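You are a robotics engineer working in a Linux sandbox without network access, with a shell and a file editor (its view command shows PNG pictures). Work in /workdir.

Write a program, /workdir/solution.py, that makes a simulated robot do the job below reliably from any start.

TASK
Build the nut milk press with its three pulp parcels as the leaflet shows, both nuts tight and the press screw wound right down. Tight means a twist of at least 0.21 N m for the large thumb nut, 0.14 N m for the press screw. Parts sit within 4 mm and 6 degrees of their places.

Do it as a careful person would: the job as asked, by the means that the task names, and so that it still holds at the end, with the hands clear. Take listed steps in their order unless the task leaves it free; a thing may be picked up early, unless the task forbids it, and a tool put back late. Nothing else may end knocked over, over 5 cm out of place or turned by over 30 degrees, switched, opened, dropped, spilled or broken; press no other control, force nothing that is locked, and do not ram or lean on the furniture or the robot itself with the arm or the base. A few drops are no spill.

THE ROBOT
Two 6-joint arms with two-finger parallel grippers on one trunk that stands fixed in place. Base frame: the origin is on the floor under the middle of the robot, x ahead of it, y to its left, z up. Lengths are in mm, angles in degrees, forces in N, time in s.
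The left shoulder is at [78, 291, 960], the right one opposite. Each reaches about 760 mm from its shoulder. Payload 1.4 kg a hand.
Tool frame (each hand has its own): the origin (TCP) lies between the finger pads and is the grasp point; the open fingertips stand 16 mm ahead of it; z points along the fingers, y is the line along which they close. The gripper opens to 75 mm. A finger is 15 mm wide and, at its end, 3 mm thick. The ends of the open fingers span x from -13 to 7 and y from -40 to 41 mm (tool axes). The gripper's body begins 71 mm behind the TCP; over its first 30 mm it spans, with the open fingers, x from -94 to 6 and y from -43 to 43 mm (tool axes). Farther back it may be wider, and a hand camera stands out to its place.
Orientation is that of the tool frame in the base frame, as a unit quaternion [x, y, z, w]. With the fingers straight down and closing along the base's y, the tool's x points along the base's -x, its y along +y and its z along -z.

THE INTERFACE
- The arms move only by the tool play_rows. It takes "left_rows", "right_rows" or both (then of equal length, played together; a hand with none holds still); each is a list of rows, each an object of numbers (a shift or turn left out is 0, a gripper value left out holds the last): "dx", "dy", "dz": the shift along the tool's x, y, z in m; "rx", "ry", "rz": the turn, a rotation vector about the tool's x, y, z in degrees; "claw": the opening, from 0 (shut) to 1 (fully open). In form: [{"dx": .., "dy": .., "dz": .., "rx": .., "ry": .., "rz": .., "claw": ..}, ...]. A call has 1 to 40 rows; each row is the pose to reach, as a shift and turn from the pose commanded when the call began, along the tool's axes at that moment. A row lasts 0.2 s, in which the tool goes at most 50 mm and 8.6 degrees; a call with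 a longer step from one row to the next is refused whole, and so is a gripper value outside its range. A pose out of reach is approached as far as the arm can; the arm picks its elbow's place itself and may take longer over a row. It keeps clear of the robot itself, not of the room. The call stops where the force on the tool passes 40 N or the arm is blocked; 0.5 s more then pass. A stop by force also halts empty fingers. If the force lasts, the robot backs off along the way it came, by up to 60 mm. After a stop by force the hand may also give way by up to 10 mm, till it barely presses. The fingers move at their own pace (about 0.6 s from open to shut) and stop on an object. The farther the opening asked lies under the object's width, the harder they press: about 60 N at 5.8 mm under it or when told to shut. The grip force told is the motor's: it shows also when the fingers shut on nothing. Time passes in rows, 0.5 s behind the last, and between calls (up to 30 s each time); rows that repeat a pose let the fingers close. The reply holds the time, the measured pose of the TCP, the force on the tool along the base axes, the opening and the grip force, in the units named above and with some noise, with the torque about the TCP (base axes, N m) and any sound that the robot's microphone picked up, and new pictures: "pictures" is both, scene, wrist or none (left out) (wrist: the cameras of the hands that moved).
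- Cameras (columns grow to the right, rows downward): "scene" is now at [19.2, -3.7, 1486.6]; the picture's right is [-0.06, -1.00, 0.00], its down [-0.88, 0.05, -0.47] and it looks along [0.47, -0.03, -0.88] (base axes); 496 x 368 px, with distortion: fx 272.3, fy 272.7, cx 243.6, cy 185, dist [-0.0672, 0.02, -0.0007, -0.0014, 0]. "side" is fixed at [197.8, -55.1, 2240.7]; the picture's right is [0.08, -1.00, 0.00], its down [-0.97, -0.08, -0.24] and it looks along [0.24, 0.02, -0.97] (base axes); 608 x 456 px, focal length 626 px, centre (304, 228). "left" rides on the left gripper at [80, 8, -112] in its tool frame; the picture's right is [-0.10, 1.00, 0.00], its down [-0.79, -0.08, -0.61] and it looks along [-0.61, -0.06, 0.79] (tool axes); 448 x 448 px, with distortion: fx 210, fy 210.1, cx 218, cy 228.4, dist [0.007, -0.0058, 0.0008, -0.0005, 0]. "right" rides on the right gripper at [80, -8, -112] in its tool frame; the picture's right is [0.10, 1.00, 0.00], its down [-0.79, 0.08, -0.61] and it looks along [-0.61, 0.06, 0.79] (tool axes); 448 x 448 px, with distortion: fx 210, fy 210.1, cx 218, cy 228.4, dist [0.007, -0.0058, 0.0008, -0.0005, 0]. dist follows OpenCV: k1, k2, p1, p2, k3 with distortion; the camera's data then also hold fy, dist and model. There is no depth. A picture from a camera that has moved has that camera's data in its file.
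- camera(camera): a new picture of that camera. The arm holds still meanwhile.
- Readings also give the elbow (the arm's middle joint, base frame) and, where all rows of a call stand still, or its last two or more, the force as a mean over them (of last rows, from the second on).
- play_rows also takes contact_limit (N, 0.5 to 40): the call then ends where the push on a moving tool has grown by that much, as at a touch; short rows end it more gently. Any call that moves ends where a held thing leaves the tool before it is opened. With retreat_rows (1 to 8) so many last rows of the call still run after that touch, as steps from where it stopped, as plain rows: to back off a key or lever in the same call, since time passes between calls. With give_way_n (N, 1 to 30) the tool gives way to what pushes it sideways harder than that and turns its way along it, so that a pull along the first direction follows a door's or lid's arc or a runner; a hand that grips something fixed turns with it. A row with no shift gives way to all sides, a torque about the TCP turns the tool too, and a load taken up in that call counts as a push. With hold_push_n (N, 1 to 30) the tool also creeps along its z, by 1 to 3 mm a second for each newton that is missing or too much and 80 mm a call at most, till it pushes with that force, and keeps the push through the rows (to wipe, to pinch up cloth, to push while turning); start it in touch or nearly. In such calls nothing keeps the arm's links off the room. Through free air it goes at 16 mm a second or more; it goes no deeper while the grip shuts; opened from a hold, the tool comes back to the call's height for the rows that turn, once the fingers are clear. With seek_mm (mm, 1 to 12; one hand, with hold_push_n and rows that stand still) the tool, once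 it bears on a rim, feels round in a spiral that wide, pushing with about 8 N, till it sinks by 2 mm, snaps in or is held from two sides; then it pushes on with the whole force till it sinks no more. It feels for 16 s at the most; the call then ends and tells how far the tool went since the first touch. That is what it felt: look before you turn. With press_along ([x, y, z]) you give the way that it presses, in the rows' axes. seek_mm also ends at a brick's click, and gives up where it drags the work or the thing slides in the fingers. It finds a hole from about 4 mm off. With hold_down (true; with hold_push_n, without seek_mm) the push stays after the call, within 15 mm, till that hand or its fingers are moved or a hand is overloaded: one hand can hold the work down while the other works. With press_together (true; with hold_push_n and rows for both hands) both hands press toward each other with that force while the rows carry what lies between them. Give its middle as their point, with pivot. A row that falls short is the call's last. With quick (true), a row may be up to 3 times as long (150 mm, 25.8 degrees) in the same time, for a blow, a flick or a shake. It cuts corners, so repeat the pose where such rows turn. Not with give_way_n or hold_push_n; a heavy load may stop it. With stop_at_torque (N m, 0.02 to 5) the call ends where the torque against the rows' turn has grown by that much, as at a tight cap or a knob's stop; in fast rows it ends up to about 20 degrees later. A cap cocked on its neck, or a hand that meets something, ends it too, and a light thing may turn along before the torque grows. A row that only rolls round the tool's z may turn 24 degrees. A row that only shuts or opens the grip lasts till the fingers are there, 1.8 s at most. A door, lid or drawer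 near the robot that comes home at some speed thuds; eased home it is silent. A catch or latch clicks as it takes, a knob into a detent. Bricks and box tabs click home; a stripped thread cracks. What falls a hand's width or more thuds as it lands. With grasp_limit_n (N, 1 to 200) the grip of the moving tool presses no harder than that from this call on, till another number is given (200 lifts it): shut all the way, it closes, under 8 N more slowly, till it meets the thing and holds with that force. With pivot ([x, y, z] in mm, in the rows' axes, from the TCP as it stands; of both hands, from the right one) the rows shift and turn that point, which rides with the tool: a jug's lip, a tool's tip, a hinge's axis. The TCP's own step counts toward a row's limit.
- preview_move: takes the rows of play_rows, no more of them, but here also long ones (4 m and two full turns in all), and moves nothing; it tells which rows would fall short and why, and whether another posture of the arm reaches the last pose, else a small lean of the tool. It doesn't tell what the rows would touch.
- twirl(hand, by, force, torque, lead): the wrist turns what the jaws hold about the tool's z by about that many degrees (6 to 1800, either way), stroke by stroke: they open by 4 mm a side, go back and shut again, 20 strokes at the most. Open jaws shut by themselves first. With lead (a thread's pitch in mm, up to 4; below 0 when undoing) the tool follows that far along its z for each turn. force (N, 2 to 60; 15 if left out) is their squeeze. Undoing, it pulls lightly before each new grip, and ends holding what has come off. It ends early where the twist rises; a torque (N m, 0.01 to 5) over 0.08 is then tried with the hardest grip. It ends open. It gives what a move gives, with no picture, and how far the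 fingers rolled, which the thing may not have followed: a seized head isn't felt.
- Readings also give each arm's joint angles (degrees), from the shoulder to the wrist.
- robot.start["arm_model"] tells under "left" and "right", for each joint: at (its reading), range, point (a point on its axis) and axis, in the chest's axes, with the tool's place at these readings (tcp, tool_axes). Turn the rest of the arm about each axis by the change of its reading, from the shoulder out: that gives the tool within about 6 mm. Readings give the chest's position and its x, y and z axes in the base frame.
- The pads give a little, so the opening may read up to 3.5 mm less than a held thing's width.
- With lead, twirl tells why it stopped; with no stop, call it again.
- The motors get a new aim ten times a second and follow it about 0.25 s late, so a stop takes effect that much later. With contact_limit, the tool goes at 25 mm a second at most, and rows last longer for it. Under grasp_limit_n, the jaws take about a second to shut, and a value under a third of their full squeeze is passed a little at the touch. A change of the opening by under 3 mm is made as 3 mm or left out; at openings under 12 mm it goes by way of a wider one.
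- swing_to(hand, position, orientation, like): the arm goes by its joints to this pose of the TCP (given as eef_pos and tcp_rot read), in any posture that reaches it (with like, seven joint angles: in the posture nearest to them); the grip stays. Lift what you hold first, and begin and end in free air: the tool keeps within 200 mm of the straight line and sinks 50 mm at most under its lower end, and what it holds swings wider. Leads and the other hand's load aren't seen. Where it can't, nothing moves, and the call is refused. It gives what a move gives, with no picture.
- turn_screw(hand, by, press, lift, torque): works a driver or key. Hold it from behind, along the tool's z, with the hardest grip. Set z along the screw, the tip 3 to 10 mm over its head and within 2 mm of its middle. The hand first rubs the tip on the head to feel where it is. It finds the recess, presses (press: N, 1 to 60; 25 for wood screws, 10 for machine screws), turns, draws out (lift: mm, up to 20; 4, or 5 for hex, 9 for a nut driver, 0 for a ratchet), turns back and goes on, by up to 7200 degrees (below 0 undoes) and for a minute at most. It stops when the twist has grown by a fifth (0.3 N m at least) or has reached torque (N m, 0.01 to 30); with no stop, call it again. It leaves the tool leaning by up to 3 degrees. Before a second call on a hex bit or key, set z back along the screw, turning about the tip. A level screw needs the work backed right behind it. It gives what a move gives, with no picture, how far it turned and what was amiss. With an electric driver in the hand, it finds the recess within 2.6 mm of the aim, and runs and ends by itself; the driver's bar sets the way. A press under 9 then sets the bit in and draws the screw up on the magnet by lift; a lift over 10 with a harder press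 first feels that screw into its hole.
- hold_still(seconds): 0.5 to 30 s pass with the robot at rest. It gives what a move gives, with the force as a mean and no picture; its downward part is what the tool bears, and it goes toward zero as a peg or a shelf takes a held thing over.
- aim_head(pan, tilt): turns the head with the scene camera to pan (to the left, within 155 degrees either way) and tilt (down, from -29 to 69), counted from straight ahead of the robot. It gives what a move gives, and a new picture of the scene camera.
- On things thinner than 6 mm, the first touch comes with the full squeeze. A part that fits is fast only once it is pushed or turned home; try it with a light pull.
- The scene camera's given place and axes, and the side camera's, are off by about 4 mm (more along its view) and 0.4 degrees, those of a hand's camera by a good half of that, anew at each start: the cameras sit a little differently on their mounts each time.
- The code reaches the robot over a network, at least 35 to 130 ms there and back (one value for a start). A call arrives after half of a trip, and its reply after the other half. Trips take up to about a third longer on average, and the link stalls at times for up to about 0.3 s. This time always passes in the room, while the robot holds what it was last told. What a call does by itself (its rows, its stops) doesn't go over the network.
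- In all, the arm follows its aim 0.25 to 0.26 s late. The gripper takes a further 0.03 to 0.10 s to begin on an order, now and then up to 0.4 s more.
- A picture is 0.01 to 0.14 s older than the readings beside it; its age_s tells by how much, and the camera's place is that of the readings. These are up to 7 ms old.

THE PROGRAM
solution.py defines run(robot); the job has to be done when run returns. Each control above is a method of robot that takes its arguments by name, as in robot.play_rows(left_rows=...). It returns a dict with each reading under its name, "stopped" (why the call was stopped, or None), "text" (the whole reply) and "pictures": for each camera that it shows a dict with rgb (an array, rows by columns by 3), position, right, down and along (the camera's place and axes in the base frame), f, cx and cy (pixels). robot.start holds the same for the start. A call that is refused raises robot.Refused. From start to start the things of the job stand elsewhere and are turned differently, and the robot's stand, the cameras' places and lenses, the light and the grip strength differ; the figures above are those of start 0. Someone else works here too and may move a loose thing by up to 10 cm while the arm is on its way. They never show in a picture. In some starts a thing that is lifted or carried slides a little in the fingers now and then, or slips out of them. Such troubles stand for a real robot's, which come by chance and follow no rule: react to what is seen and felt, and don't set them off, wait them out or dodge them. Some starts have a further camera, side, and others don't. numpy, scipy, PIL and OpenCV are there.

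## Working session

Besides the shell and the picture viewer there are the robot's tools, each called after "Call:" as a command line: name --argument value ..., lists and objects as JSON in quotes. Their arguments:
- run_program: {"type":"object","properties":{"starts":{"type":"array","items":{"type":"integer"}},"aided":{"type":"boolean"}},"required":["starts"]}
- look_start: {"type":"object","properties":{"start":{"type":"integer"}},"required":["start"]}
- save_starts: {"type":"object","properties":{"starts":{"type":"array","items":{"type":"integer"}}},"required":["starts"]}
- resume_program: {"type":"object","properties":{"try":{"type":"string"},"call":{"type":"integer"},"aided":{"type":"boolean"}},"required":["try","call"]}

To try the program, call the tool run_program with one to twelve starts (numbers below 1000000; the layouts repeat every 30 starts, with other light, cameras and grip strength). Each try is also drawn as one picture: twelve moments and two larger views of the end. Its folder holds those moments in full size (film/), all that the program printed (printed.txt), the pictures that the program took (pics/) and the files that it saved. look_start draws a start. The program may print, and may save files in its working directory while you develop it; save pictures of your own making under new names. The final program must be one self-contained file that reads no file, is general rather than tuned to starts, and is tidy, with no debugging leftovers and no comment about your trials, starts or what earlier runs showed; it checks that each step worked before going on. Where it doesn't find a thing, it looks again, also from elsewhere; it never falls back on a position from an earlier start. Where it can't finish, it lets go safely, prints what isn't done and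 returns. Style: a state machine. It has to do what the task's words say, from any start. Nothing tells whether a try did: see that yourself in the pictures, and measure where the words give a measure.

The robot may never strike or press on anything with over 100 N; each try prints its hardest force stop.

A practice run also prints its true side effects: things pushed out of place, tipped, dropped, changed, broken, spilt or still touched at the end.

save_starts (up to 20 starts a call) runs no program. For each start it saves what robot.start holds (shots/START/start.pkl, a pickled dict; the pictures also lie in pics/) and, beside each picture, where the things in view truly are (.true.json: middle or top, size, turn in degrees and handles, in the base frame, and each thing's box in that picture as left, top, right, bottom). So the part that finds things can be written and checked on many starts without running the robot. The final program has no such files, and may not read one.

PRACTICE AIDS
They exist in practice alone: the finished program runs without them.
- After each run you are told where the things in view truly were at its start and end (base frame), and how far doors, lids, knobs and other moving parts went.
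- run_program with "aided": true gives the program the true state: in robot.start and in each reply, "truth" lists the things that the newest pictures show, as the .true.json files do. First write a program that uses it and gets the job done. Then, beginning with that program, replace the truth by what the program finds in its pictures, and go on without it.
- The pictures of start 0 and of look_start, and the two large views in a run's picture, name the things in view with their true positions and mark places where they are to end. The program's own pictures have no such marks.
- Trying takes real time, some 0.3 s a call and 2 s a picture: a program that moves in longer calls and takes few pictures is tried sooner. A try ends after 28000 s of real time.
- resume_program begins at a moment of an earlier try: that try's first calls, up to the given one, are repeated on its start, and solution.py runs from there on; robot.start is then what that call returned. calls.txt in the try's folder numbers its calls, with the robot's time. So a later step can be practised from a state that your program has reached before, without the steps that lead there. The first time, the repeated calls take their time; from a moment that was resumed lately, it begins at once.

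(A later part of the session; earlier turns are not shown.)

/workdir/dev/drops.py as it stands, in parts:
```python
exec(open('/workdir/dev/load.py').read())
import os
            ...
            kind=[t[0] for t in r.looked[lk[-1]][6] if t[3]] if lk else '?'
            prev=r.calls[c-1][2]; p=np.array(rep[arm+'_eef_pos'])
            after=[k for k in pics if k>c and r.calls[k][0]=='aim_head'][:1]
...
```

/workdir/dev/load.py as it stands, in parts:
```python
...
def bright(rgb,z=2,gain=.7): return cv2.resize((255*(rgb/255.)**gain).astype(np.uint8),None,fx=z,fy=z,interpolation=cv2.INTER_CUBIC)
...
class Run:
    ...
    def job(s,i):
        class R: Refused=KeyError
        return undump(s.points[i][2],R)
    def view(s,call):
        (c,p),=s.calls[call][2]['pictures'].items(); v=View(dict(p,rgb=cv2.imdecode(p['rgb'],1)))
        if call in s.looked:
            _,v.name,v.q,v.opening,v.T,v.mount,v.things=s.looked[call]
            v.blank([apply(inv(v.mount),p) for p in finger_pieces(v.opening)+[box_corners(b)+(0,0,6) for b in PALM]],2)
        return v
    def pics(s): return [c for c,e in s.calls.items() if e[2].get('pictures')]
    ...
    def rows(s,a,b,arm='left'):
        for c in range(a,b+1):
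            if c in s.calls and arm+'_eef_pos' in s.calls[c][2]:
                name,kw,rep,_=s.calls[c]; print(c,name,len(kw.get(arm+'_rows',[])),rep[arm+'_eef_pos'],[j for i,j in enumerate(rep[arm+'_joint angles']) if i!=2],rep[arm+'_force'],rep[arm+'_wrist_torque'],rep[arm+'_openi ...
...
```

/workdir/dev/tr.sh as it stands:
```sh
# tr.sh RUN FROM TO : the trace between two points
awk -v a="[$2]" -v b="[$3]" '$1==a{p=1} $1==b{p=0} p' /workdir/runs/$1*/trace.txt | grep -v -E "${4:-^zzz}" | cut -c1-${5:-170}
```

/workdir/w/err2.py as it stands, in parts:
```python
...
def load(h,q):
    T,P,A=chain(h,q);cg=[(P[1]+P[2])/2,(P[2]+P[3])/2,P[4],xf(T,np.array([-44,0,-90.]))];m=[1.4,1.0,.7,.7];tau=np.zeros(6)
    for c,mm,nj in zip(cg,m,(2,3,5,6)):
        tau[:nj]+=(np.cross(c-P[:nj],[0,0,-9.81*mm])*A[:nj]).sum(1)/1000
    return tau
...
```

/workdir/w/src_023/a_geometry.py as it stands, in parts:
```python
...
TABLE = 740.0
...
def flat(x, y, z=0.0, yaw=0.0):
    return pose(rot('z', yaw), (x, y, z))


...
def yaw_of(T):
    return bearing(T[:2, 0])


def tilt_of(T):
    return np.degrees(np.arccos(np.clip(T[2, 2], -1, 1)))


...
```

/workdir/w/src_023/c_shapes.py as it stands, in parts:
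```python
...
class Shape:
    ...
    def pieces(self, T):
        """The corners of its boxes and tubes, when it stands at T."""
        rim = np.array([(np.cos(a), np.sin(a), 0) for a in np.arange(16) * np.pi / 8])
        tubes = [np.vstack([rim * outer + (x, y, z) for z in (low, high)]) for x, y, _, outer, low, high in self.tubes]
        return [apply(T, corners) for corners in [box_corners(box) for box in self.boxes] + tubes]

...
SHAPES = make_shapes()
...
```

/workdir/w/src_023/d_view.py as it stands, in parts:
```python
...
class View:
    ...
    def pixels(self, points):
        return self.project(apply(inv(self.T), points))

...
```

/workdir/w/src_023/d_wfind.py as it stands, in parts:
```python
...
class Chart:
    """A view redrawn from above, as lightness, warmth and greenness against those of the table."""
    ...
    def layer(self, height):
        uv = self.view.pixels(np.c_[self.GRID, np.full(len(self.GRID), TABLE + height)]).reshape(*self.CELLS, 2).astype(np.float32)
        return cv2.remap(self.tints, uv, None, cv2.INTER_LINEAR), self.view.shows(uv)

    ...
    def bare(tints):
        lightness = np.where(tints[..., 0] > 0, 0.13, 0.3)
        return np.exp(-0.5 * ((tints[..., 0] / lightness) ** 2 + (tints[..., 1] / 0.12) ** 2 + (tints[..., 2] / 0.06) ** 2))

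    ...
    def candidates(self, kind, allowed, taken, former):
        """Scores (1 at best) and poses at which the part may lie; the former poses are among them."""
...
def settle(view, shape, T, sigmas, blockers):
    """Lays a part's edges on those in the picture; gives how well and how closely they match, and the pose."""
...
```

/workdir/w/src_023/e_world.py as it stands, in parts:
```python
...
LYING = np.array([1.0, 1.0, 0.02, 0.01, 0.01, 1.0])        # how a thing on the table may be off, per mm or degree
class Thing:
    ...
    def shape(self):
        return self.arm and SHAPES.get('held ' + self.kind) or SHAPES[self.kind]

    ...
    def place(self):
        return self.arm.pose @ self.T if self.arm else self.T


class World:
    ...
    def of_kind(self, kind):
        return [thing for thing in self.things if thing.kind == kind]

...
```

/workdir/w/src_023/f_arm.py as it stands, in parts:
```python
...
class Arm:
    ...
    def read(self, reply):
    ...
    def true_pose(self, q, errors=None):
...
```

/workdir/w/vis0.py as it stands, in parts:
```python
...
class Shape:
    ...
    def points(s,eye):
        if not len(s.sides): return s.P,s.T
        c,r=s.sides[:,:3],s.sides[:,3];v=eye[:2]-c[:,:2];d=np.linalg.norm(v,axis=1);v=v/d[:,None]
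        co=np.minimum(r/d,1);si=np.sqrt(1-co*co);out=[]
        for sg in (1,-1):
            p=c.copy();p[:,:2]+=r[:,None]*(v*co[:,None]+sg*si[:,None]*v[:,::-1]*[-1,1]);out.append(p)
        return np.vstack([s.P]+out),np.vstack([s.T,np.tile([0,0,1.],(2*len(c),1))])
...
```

```bash
cd /workdir && export OMP_NUM_THREADS=1 OPENBLAS_NUM_THREADS=1 && sed -i "s/prev=r.calls\[c-1\]\[2\];/prev=r.calls[max(k for k,e in r.calls.items() if k<c and 'left_force' in e[2])][2];/" dev/drops.py && python dev/drops.py 020 021 023 2>&1 | cut -c1-360; bash dev/tr.sh 023_start117 20 40 | grep -n -B12 -A14 "left the tool" | cut -c1-150 | head -60
```

```text
020_start101 245 ? since grip 3.1 calls 2 row 6  of 6 from [281.8, -71.4, 772.3] at [281.1 -69.9 809.5] [] []
/020_start91 285 ? since grip 6.1 calls 4 row 5  of 5 from [301.6, 356.6, 860.0] at [302.  356.6 884.9] [] []
/020_start92 298 ? since grip 2.8 calls 2 row 4  of 6 from [291.6, 167.5, 835.7] at [293.5 167.2 871.8] [] []
/020_start94 91 ? since grip 2.9 calls 2 row 6  of 6 from [340.1, 487.3, 759.0] at [344.7 490.9 804.1] [] []
/020_start95 45 ['board'] since grip 6.9 calls 5 row 7  of 13 from [590.9, 428.4, 797.7] at [455.1 602.6 801. ] [] []
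/020_start98 418 ['cup'] since grip 7.4 calls 5 row 8  of 8 from [481.1, 348.3, 818.3] at [463.7 348.7 807.3] [] []
021_start102 1675 ? since grip 4.2 calls 2 row 13 of 17 from [362.9, 416.2, 979.9] at [367.9 442.3 978.2] [('press base', [341.0, 412.0, 846.0], 0), ('drip pan', [349.0, 413.0, 816.0], 0), ('short drain rack', [367.0, 416.0, 817.0], 0), ('pulp parcel', [369.0, 413.0, 830.0], 0), ('long press rack', [368.0, 418.0, 866.0], 0), ('pulp parcel', [369.0, 414.0, 85
021_start105 894 [] since grip 48.8 calls 37 row 1  of 1 from [426.6, 334.1, 917.1] at [426.8 333.8 917.4] [('press base', [401.0, 330.0, 846.0], 0), ('drip pan', [409.0, 330.0, 816.0], 0), ('short drain rack', [427.0, 332.0, 817.0], 0), ('pulp parcel', [428.0, 329.0, 830.0], 0), ('long press rack', [429.0, 332.0, 842.0], 0), ('pulp parcel', [429.0, 330.0, 8
021_start105 1219 ? since grip 4.5 calls 2 row 15 of 16 from [417.2, 432.4, 970.8] at [421.3 411.9 978.2] [('steel collar', [421.0, 429.0, 936.0], 0), ('large thumb nut', [421.0, 429.0, 955.0], 0)] []
021_start105 1700 ? since grip 9.9 calls 2 row 31 of 31 from [433.5, 234.2, 956.9] at [437.  254.6 967.1] [('steel collar', [435.0, 236.0, 936.0], 0)] []
021_start105 1798 ? since grip 8.4 calls 2 row 26 of 31 from [433.1, 230.4, 959.6] at [426.  256.2 963.5] [('steel collar', [435.0, 236.0, 936.0], 0)] []
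021_start105 1879 ? since grip 4.0 calls 2 row 12 of 16 from [425.4, 334.5, 977.8] at [435.1 362.5 980.8] [('press base', [401.0, 330.0, 846.0], 0), ('drip pan', [409.0, 330.0, 816.0], 0), ('short drain rack', [427.0, 332.0, 817.0], 0), ('pulp parcel', [428.0, 329.0, 830.0], 0), ('long press rack', [429.0, 332.0, 842.0], 0), ('pulp parcel', [428.0, 330.0, 85
021_start108 1183 ? since grip 17.2 calls 4 row 31 of 39 from [351.0, 538.0, 961.8] at [363.9 526.2 962.5] [('steel collar', [349.0, 530.0, 936.0], 0), ('large thumb nut', [350.0, 531.0, 947.0], 0)] []
021_start108 1313 ? since grip 4.8 calls 2 row 15 of 17 from [438.3, 361.9, 972.2] at [442.9 385.1 971.2] [('steel collar', [439.0, 360.0, 936.0], 0)] []
021_start108 1586 ? since grip 4.3 calls 2 row 12 of 16 from [393.5, 449.9, 984.1] at [396.1 483.  983.6] [('press base', [370.0, 432.0, 846.0], 0), ('drip pan', [377.0, 437.0, 816.0], 0), ('short drain rack', [393.0, 445.0, 817.0], 0), ('pulp parcel', [396.0, 444.0, 830.0], 0), ('long press rack', [394.0, 446.0, 866.0], 0), ('pulp parcel', [394.0, 446.0, 85
021_start109 44 ['rack'] since grip 6.1 calls 5 row 6  of 12 from [526.6, 412.7, 787.6] at [434.2 582.8 798.2] [] []
021_start109 61 ? since grip 3.2 calls 2 row 6  of 6 from [486.8, 502.6, 755.8] at [486.5 502.1 791.3] [('long press rack', [484.0, 506.0, 744.0], 0)] []
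021_start109 512 ? since grip 3.0 calls 2 row 6  of 6 from [331.1, 20.9, 760.8] at [331.1  21.  798.6] [('short drain rack', [328.0, 13.0, 745.0], 0)] []
021_start111 345 ? since grip 2.7 calls 2 row 5  of 6 from [508.8, 31.3, 765.6] at [511.4  30.5 800.9] [('drip pan', [528.0, 77.0, 748.0], 0)] []
021_start112 1172 ? since grip 4.1 calls 2 row 12 of 16 from [385.4, 442.5, 969.0] at [386.2 460.3 966.9] [('steel collar', [386.0, 443.0, 936.0], 0), ('large thumb nut', [387.0, 443.0, 955.0], 0)] []
021_start112 1402 ? since grip 4.2 calls 2 row 13 of 16 from [410.1, 253.0, 968.4] at [420.6 268.3 968.3] [('steel collar', [412.0, 252.0, 936.0], 0)] []
021_start112 1615 ? since grip 4.1 calls 2 row 12 of 16 from [400.9, 347.3, 980.4] at [407.2 372.7 979.6] [('press base', [372.0, 343.0, 846.0], 0), ('drip pan', [380.0, 345.0, 816.0], 0), ('short drain rack', [397.0, 346.0, 817.0], 0), ('pulp parcel', [400.0, 345.0, 830.0], 0), ('long press rack', [399.0, 348.0, 866.0], 0), ('pulp parcel', [399.0, 345.0, 85
021_start113 485 ? since grip 3.0 calls 2 row 6  of 6 from [467.6, 509.5, 762.4] at [467.3 508.9 797.7] [('long press rack', [489.0, 502.0, 751.0], 15)] []
021_start113 562 ['parcel'] since grip 7.9 calls 5 row 16 of 18 from [501.3, -149.8, 797.0] at [342.7 -24.1 804.7] [('pulp parcel', [365.0, -50.0, 756.0], 9), ('red thrust block', [399.0, 4.0, 748.0], 0)] []
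021_start113 788 ['board'] since grip 11.5 calls 8 row 5  of 5 from [339.9, 549.1, 803.4] at [344.5 555.9 778.1] [('pressing board', [343.0, 582.0, 748.0], 0)] []
023_start115 957 ? since grip 2.9 calls 2 row 6  of 6 from [385.9, -5.8, 765.0] at [386.7  -6.6 804.8] [('large thumb nut', [382.0, -11.0, 747.0], 0)] []
023_start116 61 ? since grip 3.0 calls 2 row 6  of 6 from [382.0, 486.0, 761.4] at [387.6 488.1 806.2] [('green cross bar', [375.0, 487.0, 747.0], 0)] []
023_start117 478 ['short rack'] since grip 8.6 calls 5 row 14 of 22 from [317.2, 692.6, 800.6] at [ 403.5  362.4 1049.1] [('press base', [437.0, 364.0, 846.0], 0), ('drip pan', [427.0, 362.0, 816.0], 0), ('long press rack', [336.0, 723.0, 744.0], 180)] ['thud']
023_start125 1154 ['nut'] since grip 6.0 calls 5 row 5  of 27 from [296.4, -56.8, 799.0] at [312.2 -36.7 887.3] [] []
83-Step 3 done: pan
84-[25] fetch step 3 call 463 t 667 real 1031
85-   fetch short rack best 31.95 plan 33.42
86-   take tilt 8 0 0 [324.4 700. ] 89.66
87-   confirm short rack 0.76 True 0.00
88-     trim [2.7 1.8] 1.76
89-     trim [4.  2.4 2.2 1. ] 0.99
90-   at grasp [ 0.7  0.3 -0.7  0.2  0.2 -0.1]
91-   closed 55.00 58.80
92-     held 0.68 0.64 0.68 0.64 [-0.3 -0.   0.1 -0.1  0.1  0. ]
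93-   lifted 0.67 [ 0.4 -0.   0.1 -0.  -0.1  0.3] z 38.12
94-[26] fit step 3 call 477 t 687 real 1056
95:     ~ 478 {'heard': 'thud', 'stopped in row 14 (left hand)': 'the held thing left the tool; the commanded pose is now the measured one'}
96:Trouble: the left arm was stopped: stopped in row 14 (left hand): the held thing left the tool; the commanded pose is now the measured one
97-[27] recover step 3 call 478 t 692 real 1064
98-[28] search step 3 call 485 t 701 real 1075
99-   missing []
100-[29] fetch step 3 call 485 t 701 real 1075
101-[30] revisit step 3 call 485 t 701 real 1075
102-   lies 0.34 0.27 [ 1.7 -1.7] let go [ 8.8  0.3 -0.5]
103-   free 0.39 0.30 [4.4 2.1 3.3] 0.41 False
104-Trouble: the short rack is not seen on the press
105-[31] recover step 3 call 488 t 711 real 1085
106-[32] search step 3 call 492 t 722 real 1098
107-   missing []
108-[33] fetch step 3 call 492 t 722 real 1098
109-   fetch short rack best 42.64 plan None
110-   confirm short rack 0.85 False 0.00
```

```bash
cd /workdir && export OMP_NUM_THREADS=1 OPENBLAS_NUM_THREADS=1 && grep -E "^\[|shift|confirm|Trouble|missing|now at|plan " runs/023_start117/trace.txt | head -62 | cut -c1-140; python - <<'E'
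exec(open('/workdir/dev/load.py').read())
r=Run('023_start117'); last=None
for i in range(0,27):
    J=r.job(i)
    now=[(t.kind[:5],tuple(t.place[:2,3].round(-1)),t.lost) for t in J.world.things if 'rack' in t.kind]
    if now!=last: print(i,r.points[i][0],str(now).replace('np.float64',''))
    last=now
E
```

```text
[0] wake step 0 call 0 t 0 real 0
[1] survey step 0 call 2 t 2 real 2
[2] search step 0 call 30 t 55 real 89
   missing []
[3] place_base step 0 call 30 t 55 real 89
   plan 0011111100 [444.2 370. ] 99.05 ['rack', 'bar', 'rack', 'block']
   shift rack left 62.59 tilt -15 0 0 [582.7 426.8] 90.43 [326. 644.] 90.00
   confirm rack 0.86 False 0.00
[4] place_base step 0 call 56 t 97 real 151
   plan 0011111100 [444.2 370. ] 99.05 ['bar', 'rack', 'block']
   shift rack left 82.04 tilt 8 0 0 [490.8 480.7] 90.50 [410. 658.] 90.00
   confirm rack 0.86 False 0.00
[5] place_base step 0 call 77 t 125 real 190
   plan 0011111100 [444.2 370. ] 99.05 ['bar', 'block']
   shift bar left 156.00 tilt 30 0 0 [408.8 363.4] 86.57 [578. 602.] 15.00
   confirm bar 0.85 False 0.00
[6] place_base step 0 call 98 t 158 real 239
   plan 0011111100 [444.2 370. ] 99.05 ['block']
   shift block left 14.57 tilt 0 0 0 [311.5 432.9] -0.00 [382.  14.] -45.00
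   confirm block 0.82 False 0.00
[7] place_base step 0 call 120 t 189 real 280
   plan 0011111100 [444.2 370. ] 99.05 []
[8] place_base step 0 call 139 t 223 real 339
   plan 111111100 [429.6 378.9] 100.60 []
[9] place_base step 0 call 178 t 284 real 438
   plan 00 [431.3 381.5] 106.32 []
[10] place_base step 0 call 193 t 315 real 478
[11] fetch step 0 call 193 t 315 real 479
   fetch cup best 0.20 plan None
   shift cup left 32.44 tilt 45 0 0 [614.6 -36.6] -0.00 [480. 154.] -30.00
   confirm cup 0.79 True 0.00
[12] fetch step 0 call 219 t 356 real 530
   fetch cup best 0.22 plan 0.44
   confirm cup 0.74 True 0.00
[13] fit step 0 call 229 t 371 real 549
[14] check step 0 call 294 t 443 real 671
[15] advance step 0 call 296 t 444 real 674
[16] fetch step 1 call 296 t 444 real 674
   fetch sieve best 0.36 plan 0.44
   confirm sieve 0.84 False 0.00
[17] fit step 1 call 306 t 459 real 696
[18] check step 1 call 328 t 485 real 740
[19] advance step 1 call 330 t 485 real 743
[20] fetch step 2 call 330 t 485 real 743
   fetch pan best 0.20 plan None
   shift pan right 124.95 tilt 50 69 -30 [756.8 -81.8] -93.16 [508. 112.] -30.00
   confirm pan 0.79 True 0.00
[21] fetch step 2 call 360 t 535 real 807
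   fetch pan best 0.20 plan 3.20
   confirm pan 0.84 True 0.00
[22] fit step 2 call 372 t 560 real 835
[23] check step 2 call 461 t 666 real 1027
[24] advance step 2 call 463 t 667 real 1031
[25] fetch step 3 call 463 t 667 real 1031
   fetch short rack best 31.95 plan 33.42
   confirm short rack 0.76 True 0.00
[26] fit step 3 call 477 t 687 real 1056
Trouble: the left arm was stopped: stopped in row 14 (left hand): the held thing left the tool; the commanded pose is now the measured one
[27] recover step 3 call 478 t 692 real 1064
[28] search step 3 call 485 t 701 real 1075
   missing []
[29] fetch step 3 call 485 t 701 real 1075
0 0 []
2 30 [('rack', ((490.0), (480.0)), False), ('rack', ((580.0), (430.0)), False), ('short', ((720.0), (-250.0)), False)]
4 56 [('rack', ((490.0), (480.0)), False), ('rack', ((330.0), (640.0)), False), ('short', ((720.0), (-250.0)), False)]
5 77 [('rack', ((410.0), (660.0)), False), ('rack', ((330.0), (640.0)), False), ('short', ((720.0), (-250.0)), False)]
9 178 [('rack', ((410.0), (660.0)), False), ('rack', ((330.0), (640.0)), False), ('short', ((320.0), (700.0)), False)]
10 193 [('rack', ((410.0), (660.0)), False), ('rack', ((330.0), (650.0)), False), ('short', ((320.0), (700.0)), False)]
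12 219 [('rack', ((410.0), (660.0)), False), ('rack', ((330.0), (640.0)), False), ('short', ((320.0), (700.0)), False)]
19 330 [('rack', ((410.0), (660.0)), False), ('rack', ((330.0), (650.0)), False), ('short', ((320.0), (700.0)), False)]
21 360 [('rack', ((410.0), (660.0)), False), ('rack', ((330.0), (640.0)), False), ('short', ((320.0), (700.0)), False)]
24 463 [('rack', ((410.0), (660.0)), False), ('rack', ((330.0), (650.0)), False), ('short', ((320.0), (700.0)), False)]
26 477 [('rack', ((410.0), (660.0)), False), ('rack', ((330.0), (650.0)), False), ('short', ((330.0), (700.0)), False)]
```

```bash
cd /workdir && sed -n 1,125p src/d_wfind.py; grep -E "^\[|shift|confirm|Trouble|missing|now at|plan " runs/023_start118/trace.txt | head -40 | cut -c1-140
```

```text
# ------------------------------------------------------------------ finding parts by colour and outline

class Look:
    """How many there are of a part, its outline at some height, and its tint against the table's."""

    def __init__(self, count, length, width, height, tint, spread):
        self.count, self.length, self.width, self.height = count, length, width, height
        self.tint, self.spread = np.float32(tint), np.float32(spread)


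BEECH = (0.38, 0.67, 0.06), (0.4, 0.2, 0.07)
WALNUT = (-0.25, 0.55, -0.01), (0.35, 0.2, 0.06)
BRASS = (-0.1, 1.2, 0.3), (0.7, 0.5, 0.12)
STEEL = (0.55, 0.1, 0.01), (0.5, 0.12, 0.06)
LOOKS = {                               # large ones first; a width of 0 stands for a round part
    'base': Look(1, 240, 195, 20, (0, 0.81, 0.06), (0.6, 0.2, 0.08)),
    'rack': Look(2, 226, 56, 6, *BEECH),
    'board': Look(1, 226, 56, 8, *WALNUT),
    'bar': Look(1, 232, 34, 10, (0.04, 0.08, 0.28), (0.4, 0.15, 0.1)),
    'short rack': Look(1, 128, 56, 7, *BEECH),
    'parcel': Look(3, 100, 52, 12, (0.8, 0.16, 0.02), (0.22, 0.12, 0.06)),
    'pan': Look(1, 140, 96, 8, (0.43, 0.17, 0.04), (0.25, 0.1, 0.05)),
    'sieve': Look(1, 57, 0, 15, *BRASS),
    'cup': Look(1, 55, 0, 18, *STEEL),
    'block': Look(1, 36, 0, 10, (0.15, 0.8, -0.26), (0.45, 0.35, 0.1)),
    'screw': Look(1, 46, 0, 47, *WALNUT),
    'holder': Look(1, 38, 0, 18, (0.3, 0.72, 0.06), (0.5, 0.2, 0.07)),
    'nut': Look(2, 30, 0, 10, *BRASS),
    'collar': Look(2, 22, 0, 5, *STEEL),
}


class Chart:
    """A view redrawn from above, as lightness, warmth and greenness against those of the table."""
    CELL, CORNER, CELLS = 2.5, np.array([170.0, -600.0]), (330, 640)
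    GRID = CORNER + CELL * np.stack(np.meshgrid(*map(np.arange, CELLS), indexing='ij'), 2).reshape(-1, 2)
    AXES = np.float32([[1 / 3, 1, -0.5], [1 / 3, 0, 1], [1 / 3, -1, -0.5]])

    def __init__(self, view, table=None):
        self.view, self.tints = view, np.log(view.smooth + 6) @ self.AXES
        tints, seen = self.layer(0)
        middle = (np.abs(self.GRID - (500, 200)) < (230, 500)).all(1).reshape(self.CELLS)
        grey = seen & (middle if table is None else table) & (np.abs(tints[..., 1:] - (0.07, 0.02)) < (0.25, 0.08)).all(2)
        self.usable = grey.sum() > 300
        if self.usable:
            self.tints -= np.percentile(tints[grey], 40, axis=0).astype(np.float32)
            for _ in range(3):
                weight = np.exp(-0.5 * np.square(self.tints / np.float32([0.16, 0.09, 0.05])).sum(2)) * view.free
                sums = cv2.resize(np.dstack([self.tints * weight[..., None], weight]), None, fx=0.125, fy=0.125, interpolation=cv2.INTER_AREA)
                sums = cv2.resize(cv2.GaussianBlur(sums, (0, 0), 2.5), weight.shape[::-1])
                self.tints -= sums[..., :3] / (sums[..., 3:] + 0.03)

    def layer(self, height):
        uv = self.view.pixels(np.c_[self.GRID, np.full(len(self.GRID), TABLE + height)]).reshape(*self.CELLS, 2).astype(np.float32)
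        return cv2.remap(self.tints, uv, None, cv2.INTER_LINEAR), self.view.shows(uv)

    @classmethod
    def cell(cls, xy):
        return tuple(np.clip(np.round((xy - cls.CORNER) / cls.CELL), 0, np.subtract(cls.CELLS, 1)).astype(int).T)

    @staticmethod
    def bare(tints):
        lightness = np.where(tints[..., 0] > 0, 0.13, 0.3)
        return np.exp(-0.5 * ((tints[..., 0] / lightness) ** 2 + (tints[..., 1] / 0.12) ** 2 + (tints[..., 2] / 0.06) ** 2))

    def table(self):
        """The free cells of the table's top, and the outline of those that the leaflet covers."""
        tints, seen = self.layer(0)
        bare, spans = (self.bare(tints) > 0.6) & seen, []
        i, j = self.cell(np.array([550.0, 200.0]))
        for share, middle in ((bare[:, j - 200:j + 220].mean(1), i), (bare[i - 80:i + 100].mean(0), j)):
            off = np.nonzero(np.r_[0, cv2.dilate(share, np.ones((5, 1))).ravel()[1:-1], 0] < 0.07)[0]
            spans.append(slice(off[off < middle - 40].max() + 3, off[off > middle + 100].min() - 2))
        top = np.zeros(self.CELLS, np.uint8)
        top[tuple(spans)] = 1
        white = cv2.morphologyEx(top * (self.likeness(LOOKS['parcel'], tints) > 0.4), cv2.MORPH_OPEN, np.ones((2, 2)))
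        outline = max(cv2.findContours(white, cv2.RETR_EXTERNAL, cv2.CHAIN_APPROX_SIMPLE)[0], key=cv2.contourArea)
        leaflet = [cv2.convexHull(outline)] if cv2.contourArea(outline) * self.CELL ** 2 > 8000 else []
        cv2.fillPoly(top, leaflet, 0)
        return top > 0, [self.CORNER + self.CELL * hull[:, 0, ::-1] for hull in leaflet]

    @staticmethod
    def likeness(look, tints):
        return np.exp(-0.5 * np.square((tints - look.tint) / look.spread).sum(-1))

    def stencil(self, look, yaw):
        """Weights that average over a part's outline, and against that over a band round it."""
        n = int((np.hypot(look.length, look.width) / 2 + 16) / self.CELL)
        x, y = np.moveaxis(np.abs(np.stack(np.mgrid[-n:n + 1, -n:n + 1], 2) * self.CELL @ rot('z', yaw)[:2, :2]), 2, 0)
        out = np.maximum(x - look.length / 2, y - look.width / 2) if look.width else np.hypot(x, y) - look.length / 2
        inside, band = np.clip(0.5 - out / 3, 0, 1), (out > 4) & (out < 13)
        return np.float32(inside / inside.sum() - band / band.sum()) / 2

    def candidates(self, kind, allowed, taken, former):
        """Scores (1 at best) and poses at which the part may lie; the former poses are among them."""
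        look = LOOKS[kind]
        tints, seen = self.layer(look.height)
        like, bare = self.likeness(look, tints), self.bare(tints)
        vote = np.float32((like - bare) / (like + bare + 0.06) * seen)
        for corners in taken:
            eye = self.view.T[:3, 3]
            xy = eye[:2] + (corners - eye)[:, :2] * ((eye[2] - TABLE - look.height) / np.maximum(eye[2] - corners[:, 2:], 20))
            cv2.fillConvexPoly(vote, cv2.convexHull(np.int32((xy - self.CORNER) / self.CELL + 0.5)[:, ::-1].copy()), -0.4)
        yaws = np.arange(0, 180, 180 if not look.width else 5 if look.length > 200 else 10)
        scores = np.array([cv2.filter2D(vote, -1, self.stencil(look, yaw), borderType=cv2.BORDER_CONSTANT) for yaw in yaws])
        score = scores.max(0) * allowed
        peaks = (score > 0.3) & (score == cv2.dilate(score, np.ones((2 * int((look.width or look.length) / 2 / self.CELL) + 1,) * 2)))
        found = [(score[self.cell(T[:2, 3])] * self.tint_fit(kind, T) ** 0.5, T) for T in former]
        for i, j in sorted(np.argwhere(peaks), key=lambda peak: -score[tuple(peak)])[:look.count + 4]:
            T = flat(*(self.CORNER + self.CELL * np.array([i, j])), TABLE, yaws[scores[:, i, j].argmax()])
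            found.append((score[i, j] * self.tint_fit(kind, T) ** 0.5, T))
        return found

    def tint_fit(self, kind, T):
        """How well the colour at T suits the part (0 to 1)."""
        look = LOOKS[kind]
        x, y = np.mgrid[-1:1:9j, -1:1:9j].reshape(2, -1) * 0.42
        inside = np.hypot(x, y) < 0.45
        uv = self.view.pixels(apply(T, np.c_[x * look.length, y * (look.width or look.length), 0 * x + look.height][inside]))
        tints = cv2.remap(self.tints, uv[None].astype(np.float32), None, cv2.INTER_LINEAR)[0][self.view.shows(uv)]
        return np.percentile(self.likeness(look, tints) * (1 - self.bare(tints)), 70) if len(tints) else 0.0


[0] wake step 0 call 0 t 0 real 0
[1] survey step 0 call 2 t 2 real 2
[2] search step 0 call 30 t 57 real 98
   missing ['short rack', 'parcel', 'pan', 'nut', 'collar']
[3] place_base step 0 call 85 t 172 real 276
   plan 1111111111 [406.9 306.5] -88.55 ['rack', 'rack', 'bar']
   shift rack left 48.88 tilt 8 0 0 [522.1 335.9] 104.00 [284. 602.] 90.00
   confirm rack 0.87 False 0.00
[4] place_base step 0 call 107 t 211 real 329
   plan 1111111111 [406.9 306.5] -88.55 ['board', 'rack', 'bar']
   shift rack left 59.40 tilt 0 0 0 [415.4 333.8] 86.32 [396. 574.] 105.00
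   confirm rack 0.86 False 0.00
[5] place_base step 0 call 130 t 243 real 374
   plan 1111111111 [406.9 306.5] -88.55 ['bar']
   shift bar left 31.03 tilt 0 0 0 [328.5 371.6] 80.31 [270. 350.] 90.00
   confirm bar 0.85 False 0.00
[6] place_base step 0 call 153 t 271 real 421
   plan 1111111111 [406.9 306.5] -88.55 []
[7] place_base step 0 call 200 t 336 real 529
   plan 0 [403.7 295.2] -89.75 []
[8] place_base step 0 call 215 t 363 real 564
[9] fetch step 0 call 215 t 363 real 564
   fetch cup best 0.21 plan 0.27
   confirm cup 0.76 False 0.00
[10] fit step 0 call 233 t 392 real 596
[11] check step 0 call 255 t 418 real 639
[12] advance step 0 call 257 t 419 real 641
[13] fetch step 1 call 257 t 419 real 641
   fetch sieve best 0.23 plan 1.91
   confirm sieve 0.83 True 0.00
[14] fit step 1 call 267 t 435 real 662
[15] check step 1 call 289 t 460 real 703
[16] advance step 1 call 291 t 460 real 705
[17] fetch step 2 call 291 t 460 real 705
[18] search step 2 call 291 t 460 real 705
   missing ['short rack', 'parcel', 'pan', 'nut', 'collar']
Trouble: the pan is nowhere to be seen
[19] recover step 2 call 346 t 574 real 877
[20] search step 2 call 350 t 582 real 887
   missing ['short rack', 'parcel', 'pan', 'nut', 'collar']
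```

```bash
cd /workdir && export OMP_NUM_THREADS=1 OPENBLAS_NUM_THREADS=1 && python - <<'E'
exec(open('/workdir/dev/load.py').read())
r=Run('023_start118'); c=[c for c in r.pics() if r.calls[c][0]=='aim_head'][0]
v=r.view(c); ch=Chart(v); t,seen=ch.layer(0); J=r.job(2)
uv=v.pixels(np.c_[Chart.GRID,np.full(len(Chart.GRID),TABLE)]).reshape(*Chart.CELLS,2).astype(np.float32)
im=cv2.remap(bright(v.rgb,1),uv,None,cv2.INTER_LINEAR); tb=np.uint8(J.world.table); im[cv2.dilate(tb,np.ones((3,3)))>tb]=(255,0,0)
b=np.uint8(np.dstack([ch.bare(t)*seen]*3)*255)
r2=Run('023_start117'); v2=r2.view(178); print(r2.calls[178][0])
a=np.vstack([im[::-1,::-1],b[::-1,::-1]]); 
right=np.zeros((660,660,3),np.uint8); p=cv2.resize(bright(v2.rgb,1),None,fx=1.33,fy=1.33); right[:p.shape[0],:p.shape[1]]=p[:,:660]
cv2.imwrite('w/a.png',np.hstack([a,right])[...,::-1])
E
```

```text
aim_head
```

View /workdir/w/a.png

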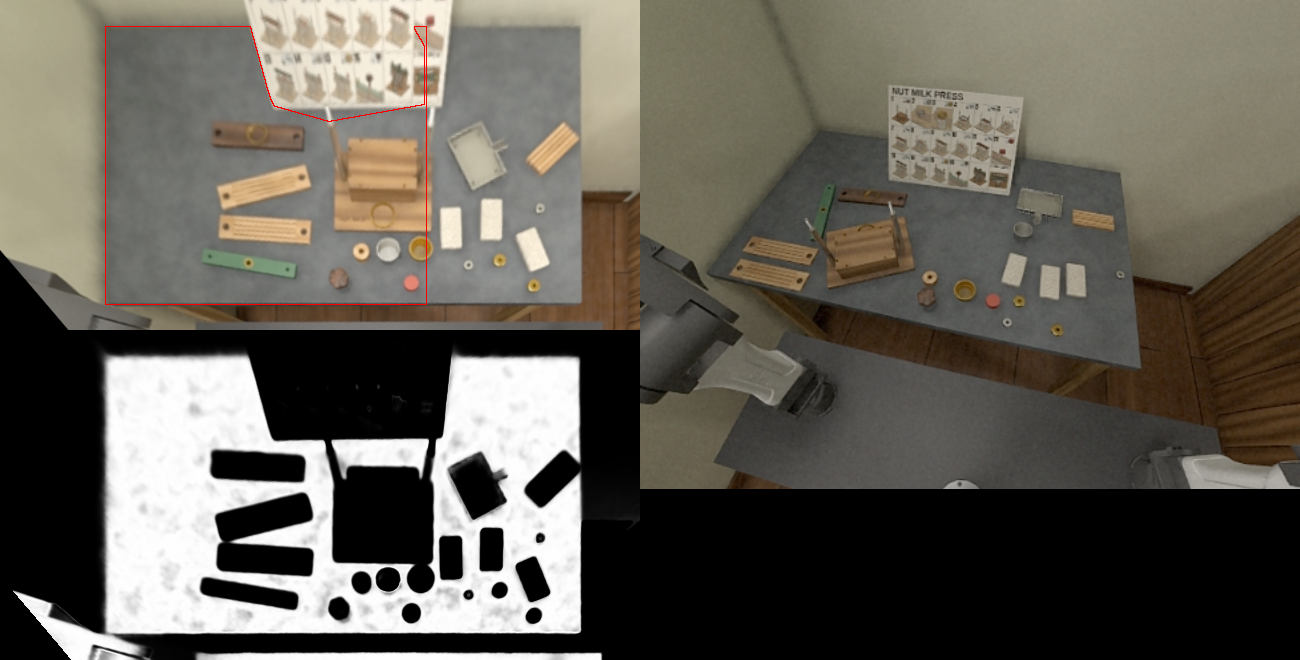

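```bash
cd /workdir && export OMP_NUM_THREADS=1 OPENBLAS_NUM_THREADS=1 && cat > w/x4.py <<'E'
exec(open('/workdir/dev/load.py').read())
r=Run('023_start117'); J=r.job(9); W=J.world; v=r.view(178)
for t in W.things:
    if t.kind=='short rack': t.T=flat(723,-253,TABLE,90)
    if t.kind not in('base','holder'): t.lost=True
ch=Chart(v,W.table); blockers=[(t.shape,t.place) for t in W.known]; taken=[p for s,T in blockers for p in s.pieces(T)]
for kind in ('rack','short rack'):
    for score,T in ch.candidates(kind,W.table,taken,[t.T for t in W.of_kind(kind)]):
        q,c,U=settle(v,SHAPES[kind],T,LYING*[5,5,.5,1,1,3],blockers); print(kind,round(score,2),round(q,2),round(score*q*q,2),U[:2,3],round(yaw_of(U)))
print(W.wall, [ (t.kind,t.T[:2,3]) for t in W.of_kind('rack')])
E
python w/x4.py
```

```text
rack 0.63 0.86 0.46 [408.79 666.49] 90
rack 0.66 0.86 0.49 [325.92 651.82] 90
rack 0.67 0.86 0.49 [325.97 651.81] 90
rack 0.63 0.86 0.46 [408.75 666.62] 90
rack 0.22 0.76 0.13 [674.33 473.89] 95
rack 0.15 0.69 0.07 [671.   541.52] 94
rack 0.34 0.63 0.13 [ 734.93 -213.04] 85
rack 0.05 0.53 0.01 [ 434.   -134.39] 2
short rack 0.51 0.8 0.33 [ 727.47 -258.12] 90
short rack 0.65 0.79 0.41 [325.19 599.75] 90
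short rack 0.63 0.84 0.45 [324.44 699.95] 90
short rack 0.61 0.81 0.4 [407.57 715.56] 89
short rack 0.62 0.83 0.43 [408.44 613.29] 91
short rack 0.55 0.81 0.36 [ 726.61 -257.97] 91
854.0 [('rack', array([408.03, 658.88])), ('rack', array([326.54, 644.97]))]
```

```bash
cd /workdir && export OMP_NUM_THREADS=1 OPENBLAS_NUM_THREADS=1 && grep -n -A32 "fetch step 3 call 283" runs/023_start122/trace.txt | cut -c1-170 | head -50; echo ....; grep -B14 -A8 "passed its limit" runs/023_start119/trace.txt | cut -c1-190 | head -40
```

```text
156:[25] fetch step 3 call 283 t 439 real 683
157-   fetch short rack best 31.80 plan None
158-   confirm short rack 0.86 False 0.00
159-Trouble: the right arm does not reach along a line
160-[26] recover step 3 call 288 t 458 real 703
161-Trouble: no way for the right arm
162-[27] recover step 3 call 292 t 463 real 706
163-Trouble: no way for the right arm
164-[28] recover step 3 call 294 t 465 real 709
165-Trouble: no way for the right arm
166-[29] recover step 3 call 296 t 468 real 711
167-Trouble: no way for the right arm
168-[30] recover step 3 call 298 t 470 real 714
169-Trouble: no way for the right arm
170-[31] recover step 3 call 300 t 472 real 715
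171-[32] search step 3 call 304 t 483 real 727
172-   missing []
173-[33] fetch step 3 call 304 t 483 real 727
174-   fetch short rack best 31.80 plan None
175-   confirm short rack 0.87 False 0.00
176-Trouble: the right arm does not reach along a line
177-[34] recover step 3 call 308 t 499 real 745
178-[35] search step 3 call 314 t 512 real 766
179-   missing []
180-[36] fetch step 3 call 314 t 512 real 766
181-   fetch short rack best 31.80 plan None
182-   confirm short rack 0.86 False 0.00
183-   hooked [708.7  25.4] 16.74 [1.7 2.  4.2] [ 34.4  74.6  47.6  14.2  -3.2 -85.2]
184-   drawn [-104.2  -59.4    0. ] [-99.1 -59.6   3.1]
185-   now at False [617.9 -33.2] 20.10
186-[37] fetch step 3 call 324 t 548 real 811
187-   fetch short rack best 31.80 plan None
188-   shift short rack right 77.65 tilt 38 0 0 [617.9 -33.2] 20.10 [522. 112.] 45.00
....
   plan 00000000011 [330.5 449.5] -57.41 ['board']
   shift board left 161.21 tilt -22 0 0 [494.5 414.6] 76.33 [606. 434.] 135.00
   confirm board 0.78 True 0.00
     trim [1.] 1.05
     trim [2.3 1.3] 1.26
   at grasp [-0.3 -1.2  0.2  0.1 -0.   0.2]
   closed 55.40 56.60
     held 0.79 0.52 0.78 0.60 [ 1.8  0.1 -1.7 -2.2 -1.4 -1.4]
   lifted 0.72 [ 0.2  0.1  0.7  1.  -0.5  0.4] z 36.26
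     held 0.75 0.52 0.74 0.57 [ 0.9  0.  -1.4 -2.2 -0.9 -1.3]
   put [-1.6 -1.   5.5  0.1  0.2  0.1]
[9] place_base step 0 call 154 t 278 real 411
   base [519.8 151.5] -88.06 364 [487.1 548.5]
   plan 00000000011 [330.5 449.5] -57.41 []
     ~ 155 {'stops so far': '1, the hardest at 40 N', 'stopped in row 32 (left hand)': 'the force on the tool passed its limit at 40 N (the readings are from after the stop); the commanded p
Trouble: the left arm was stopped: stopped in row 32 (left hand): the force on the tool passed its limit at 40 N (the readings are from after the stop); the commanded pose is now the measure
[10] recover step 0 call 155 t 285 real 418
     ~ 156 {'stops so far': '1, the hardest at 40 N'}
     ~ 157 {'stops so far': '1, the hardest at 40 N'}
     ~ 158 {'stops so far': '1, the hardest at 40 N'}
     ~ 159 {'stops so far': '1, the hardest at 40 N'}
     ~ 160 {'stops so far': '1, the hardest at 40 N'}
     ~ 161 {'stops so far': '1, the hardest at 40 N'}
[11] search step 0 call 161 t 295 real 431
```

```bash
cd /workdir && export OMP_NUM_THREADS=1 OPENBLAS_NUM_THREADS=1 && cat src/i_haul.py | sed -n 140,260p; python - <<'E'
exec(open('/workdir/dev/load.py').read())
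r=Run('023_start119'); r.rows(153,157); s=r.sent[155]; print(s[5]); J=r.job(9); arm=J.left
for k in (0,10,20,26,28,30,31,32,len(s[1])-1):
    if k<len(s[1]): T=arm.true_pose(s[1][k]); print(k,s[1][k].round(),T[:3,3].round(),round(tilt_of(T@flat(0,0,0)),0))
print([(t.kind,t.T[:2,3].round()) for t in J.world.things if t.kind in('base','screw','holder','cup','sieve')]); print(r.calls[155][2]['text'][:600])
r=Run('023_start122'); r.rows(284,300,'right'); print([(c,r.sent[c][5]) for c in range(284,300) if c in r.sent])
E
```

```text
            best = nodes['parent'][best]
        return steps

    def in_the_way(self, steps):
        return self.sweep.touched([T for _, T in steps])

    def clear_part(self, steps, tolerated):
        """The steps up to the first that meets a thing which isn't tolerated."""
        return steps and steps[:min([n for thing, n in self.in_the_way(steps).items() if thing not in tolerated], default=None)]


def first_leg(steps):
    """The poses up to the first change of post."""
    return [T for _, T in takewhile(lambda step: step[0] == steps[0][0], steps)]


def post_grip(arm, point, height, tilt):
    return tool((point.real, point.imag, TABLE + height), bearing((point.real, point.imag) - arm.root[:2]), tilt)


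def choose_post_grip(world, arm, post, poses):
    """The height and tilt at which the arm can hold the post through the most of these poses of the base."""
    scenes = [(post_at(T, post), Obstacles(world, world.press, [(world.base.shape, T)])) for T in [world.base.T] + poses]
    found = []
    for height in (85, 95, 110, 125):
        for tilt in range(45, 75, 5):
            postures = []
            for point, obstacles in scenes:
                q = arm.solve(post_grip(arm, point, height, tilt), 3)
                if q is None or not obstacles.allow(arm, q, 44, EASY):
                    break
                postures.append(q)
            if len(postures) > 1:
                found.append((max(map(strain, postures)) + height / 4 + abs(tilt - 58) / 5 - 20 * len(postures), height, tilt))
    if not found:
        raise Trouble('no grip on the post')
    return min(found)[1:]


def takeable(arms, obstacles, kind, T):
    return any(options(arm, obstacles, GRASPS[kind], turns(kind, T), HOVER, most=1) for arm in arms)


def hook_points(shape, outward):
    """Where shut fingers can draw a part in: the point, how far their tips reach past it, and a cost."""
    found = [((-outward * inner + (0, 0, high)), min(4, inner / 3), 4) for _, _, inner, _, _, high in shape.tubes if inner and high < 20]
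    if not shape.period:
        return found + [(outward * shape.size[0] / 2 + (0, 0, shape.size[2]), 6, 0)]
    (_, length), (_, width), (_, top) = shape.boxes[0]
    for x in np.linspace(-1, 1, 7) * (length - 14):
        found += [(np.array([x, np.sign(outward[1]) * y, top]), past, cost) for y, past, cost in ((width, 6, 0), (12 - width, 0, 30))]
    return found


def choose_hook(arm, obstacles, point, past):
    """A pose in which the side of the shut fingers lies on this point, their tips past it."""
    for tilt in range(30, 63, 2):
        for roll in (-90, 90, -60, 60):
            T = tool(point, bearing(point - arm.root), tilt, roll)
            T = T @ flat(3, (2.8 + past / 3) * np.sign(T[2, 1]), past - 14)
            q = arm.solve(T, 1)
            if q is not None and arm.solve(raised(T, 30)) is not None and obstacles.allow(arm, q, 0):
                return T


def choose_drag(world, arms, thing):
    """How to draw a far part nearer: the arm, its pose, the shift, the part's poses on the way, and what they meet."""
    obstacles, sweep, found = Obstacles(world, [thing]), Sweep(world, thing, 6), []
    for arm in arms:
        outward = inv(thing.T)[:3, :3] @ rot('z', bearing(thing.T[:3, 3] - arm.root))[:, 0]
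        for pin, past, price in hook_points(thing.shape, outward):
            point = apply(thing.T, pin)
            hook = choose_hook(arm, obstacles, point, past)
            for veer in (0, -20, 20, -40, 40) if hook is not None else ():
                for far in (50, 85, 120):
                    shift = rot('z', bearing(arm.root - point) + veer)[:, 0] * far
                    poses = [thing.T] + dragged(thing.T, complex(*pin[:2]), complex(*shift[:2]), 0, 0.3 * np.hypot(*thing.shape.size[:2]))
                    blocking, end = sweep.touched(poses), arm.solve(shifted(hook, shift))
                    if end is not None and obstacles.allow(arm, end, 0):
                        cost = price + (180 - tilt_of(hook)) / 4 + abs(veer) / 8 - far / 30 + 14 * len(blocking) + strain(arm.solve(hook)) / 4
                        found.append((cost, arm, hook, shift, poses, list(blocking)))
    found = sorted(found, key=lambda each: each[0])[:30]
    return min(found, key=lambda each: each[0] - 10 * takeable(arms, obstacles, thing.kind, each[4][-1]))[1:] if found else None


def choose_move(world, arms, thing, wanted, kept=()):
    """The arm, grasp, start and free spot for moving a part to where the left arm has one of the wanted grasps."""
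    kind, obstacles, found = thing.kind, Obstacles(world, [thing]), []
    places, room, spare = Floor(world, [thing], kept).spots(kind)
    for arm in [thing.arm] if thing.arm else arms:
        picks = ({arm.grasp.as_held(thing): (0, None), arm.grasp: (60, None)} if thing.arm else
                 options(arm, obstacles, GRASPS[kind], turns(kind, thing.T), HOVER))
        reach = [np.linalg.norm(places[:, :2, 3] - each.root[:2], axis=1) for each in (arms[0], arm)]
        price = (np.linalg.norm(places[:, :2, 3] - thing.place[:2, 3], axis=1) / 40
                 + (spare / 1.5 if kept and thing.shape.size[0] > 200 else np.maximum(0, 36 - room))
                 + np.maximum(0, reach[0] - 430) / 8 + np.maximum(0, 250 - reach[0]) / 4 + np.maximum(0, reach[1] - 480) / 12)
        for each, r in zip((arms[0], arm), reach) if thing.shape.period else ():
            price += np.maximum(0, r - 430) * np.abs(((places[:, :2, 3] - each.root[:2]) * places[:, :2, 1]).sum(1)) / r / 5
        tried, feasible = [], 0
        for i in np.argsort(price) if picks else ():
            if any(np.all(np.less(gap(places[i], T), (28, 20))) for T in tried):
                continue
            tried.append(places[i])
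            ends = turns(kind, places[i])
            puts = options(arm, obstacles, picks, ends, HOVER, most=2)
            if puts:
                later = options(arms[0], obstacles, wanted, ends, HOVER, most=1)
                grasp = min(puts, key=lambda grasp: puts[grasp][0] + picks[grasp][0])
                cost = price[i] + (puts[grasp][0] + picks[grasp][0]) / 3 + sum(wanted[each][0] + later[each][0] for each in later) / 2
                found.append((cost + 60 * (not later), arm, grasp, picks[grasp][1], puts[grasp][1]))
                feasible += bool(later)
            if feasible >= 10 or len(tried) >= 250:
                break
    return min(found, key=lambda each: each[0]) if found else None
153 play_rows 5 [608.7, 429.9, 781.4] [-22.7, 67.9, 50.7, 53.5, 71.2, 114.1] [-0.6, -0.4, -4.0] [0.07, -0.14, -0.01] 72.4 0.0 
155 play_rows 32 [493.2, 251.3, 820.3] [7.6, 24.9, 141.3, -47.0, 93.4, 1.3] [0.3, -0.3, -1.9] [0.04, -0.15, 0.05] 56.5 0.1 stopped in row 32 (left hand): the force on the tool passed its limit at 40 N (the readings are from after the stop); the commanded pose is now the measured one
156 play_rows 2 [491.6, 251.4, 818.1] [7.6, 24.9, 141.3, -46.3, 93.4, 1.3] [-0.9, 1.0, -2.3] [-0.03, -0.13, 0.02] 56.5 0.0 
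157 play_rows 5 [489.9, 251.4, 841.3] [7.6, 18.9, 140.2, -38.3, 93.4, 1.3] [-1.1, 0.3, -5.0] [-0.04, -0.14, -0.04] 56.5 0.0 
follow<go
0 [  23.   65.   48.   57.  -19. -114.] [606. 437. 822.] 157.0
10 [ 10.  36.  77.  34.  -9. -68.] [589. 333. 936.] 145.0
20 [ -4.   4. 111.   7.   1. -16.] [ 519.  265. 1023.] 120.0
26 [ -8.  13. 139. -35.   4.  -1.] [492. 255. 888.] 116.0
28 [ -8.  26. 142. -51.   4.  -1.] [489. 255. 828.] 116.0
30 [ -8.  27. 142. -52.   4.  -1.] [488. 255. 822.] 116.0
30 [ -8.  27. 142. -52.   4.  -1.] [488. 255. 822.] 116.0
[('base', array([520., 152.])), ('holder', array([351., 193.])), ('sieve', array([280., 117.])), ('screw', array([291., 265.])), ('cup', array([354.,  69.]))]
clock: 285.4
left_eef_pos: [493.2, 251.3, 820.3]
left_tcp_rot: [0.032, 0.862, -0.014, 0.506]
left_force: [0.3, -0.3, -1.9]
left_wrist_torque: [0.04, -0.15, 0.05]
left_opening: 56.5
left_gripper_force: 0.1
left_joint angles: [7.6, 24.9, 0.0, 141.3, -47.0, 93.4, 1.3]
left_elbow: [189.9, 283.0, 1200.1]
right_eef_pos: [116.6, -515.2, 1031.2]
right_tcp_rot: [0.614, 0.785, -0.048, 0.071]
right_force: [-0.7, -0.7, -1.0]
right_wrist_torque: [0.01, 0.03, -0.02]
right_opening: 74.9
right_gripper_force: 0.0
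right_joint angles: [-75.8, -9.0, 0.0, 100.2, 79.0, 89.3, 0.2]
right_elbow: [55.0, -278.9, 1220.9]
284 play_rows 1 [120.2, -521.5, 1035.1] [-74.8, -8.3, 98.7, 78.7, 90.1, 0.1] [0.1, -0.9, -0.5] [0.04, 0.0, 0.01] 0.0 10.2 
285 play_rows 1 [120.2, -521.5, 1035.1] [-74.8, -8.3, 98.7, 78.7, 90.1, 0.1] [-0.3, 0.7, 0.0] [-0.01, -0.01, -0.03] 0.0 10.0 
286 play_rows 0 [120.2, -521.5, 1035.1] [-74.8, -8.3, 98.7, 78.7, 90.1, 0.1] [0.9, 0.1, 0.0] [-0.04, 0.01, 0.0] 0.0 10.3 
287 play_rows 33 [648.4, 33.9, 805.2] [34.0, 71.5, 46.5, 18.8, 93.0, -85.1] [-10.4, -8.8, 2.2] [0.05, 0.12, 0.02] 0.0 9.9 
289 play_rows 0 [648.5, 34.1, 805.3] [34.0, 71.5, 46.5, 18.8, 93.0, -85.1] [-11.7, -7.3, 1.1] [0.07, 0.14, 0.02] 0.0 9.7 
290 play_rows 2 [649.7, 33.5, 806.5] [33.9, 71.6, 46.2, 19.0, 92.9, -85.0] [3.1, 1.6, -0.5] [-0.02, 0.05, 0.0] 0.0 10.0 
291 play_rows 1 [649.7, 33.2, 806.3] [33.9, 71.6, 46.3, 18.9, 92.9, -85.0] [-0.5, -0.4, -0.3] [-0.01, -0.03, 0.01] 16.1 0.1 
292 play_rows 1 [649.7, 33.2, 806.3] [33.9, 71.6, 46.3, 18.9, 92.9, -85.0] [-1.2, -0.3, 0.3] [-0.02, -0.03, -0.05] 16.1 0.0 
293 play_rows 0 [649.7, 33.2, 806.4] [33.9, 71.6, 46.3, 18.9, 92.9, -85.0] [-0.3, 0.1, -0.3] [-0.01, 0.04, 0.0] 16.1 0.1 
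294 play_rows 2 [649.7, 33.1, 806.4] [33.9, 71.5, 46.3, 18.9, 92.9, -85.0] [-4.0, -2.2, 0.2] [0.05, -0.06, 0.05] 16.1 0.1 
295 play_rows 0 [649.7, 33.1, 806.5] [33.9, 71.5, 46.3, 18.9, 92.9, -85.0] [-4.4, -2.5, -0.9] [0.05, -0.01, 0.01] 16.1 0.0 
296 play_rows 2 [649.8, 33.1, 806.6] [33.9, 71.5, 46.3, 18.9, 92.9, -85.0] [-4.5, -2.6, 0.4] [-0.01, -0.03, 0.03] 16.1 0.1 
297 play_rows 0 [649.8, 33.2, 806.7] [33.9, 71.5, 46.3, 18.9, 92.9, -85.0] [-4.6, -3.5, 0.1] [0.02, -0.08, 0.01] 16.1 0.1 
298 play_rows 2 [649.9, 33.2, 806.8] [33.9, 71.5, 46.3, 18.9, 92.9, -85.0] [-3.6, -2.7, 0.0] [0.03, -0.04, -0.01] 16.1 0.0 
299 play_rows 0 [649.9, 33.2, 806.9] [33.9, 71.5, 46.3, 18.9, 92.9, -85.0] [-4.8, -2.7, -0.5] [0.02, -0.03, 0.04] 16.1 0.0 
300 play_rows 2 [650.0, 33.3, 807.0] [33.9, 71.5, 46.2, 18.9, 92.9, -85.0] [-4.6, -2.8, -0.4] [0.04, -0.02, 0.01] 16.1 0.1 
[(284, 'grip<draw_in'), (285, 'grip<draw_in'), (286, 'follow<go'), (287, 'follow<go'), (289, 'relax<clear_hands'), (290, 'relax<clear_hands'), (291, 'grip<clear_hands'), (292, 'grip<clear_hands'), (293, 'relax<clear_hands'), (294, 'relax<clear_hands'), (295, 'relax<clear_hands'), (296, 'relax<clear_hands'), (297, 'relax<clear_hands'), (298, 'relax<clear_hands'), (299, 'relax<clear_hands')]
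```

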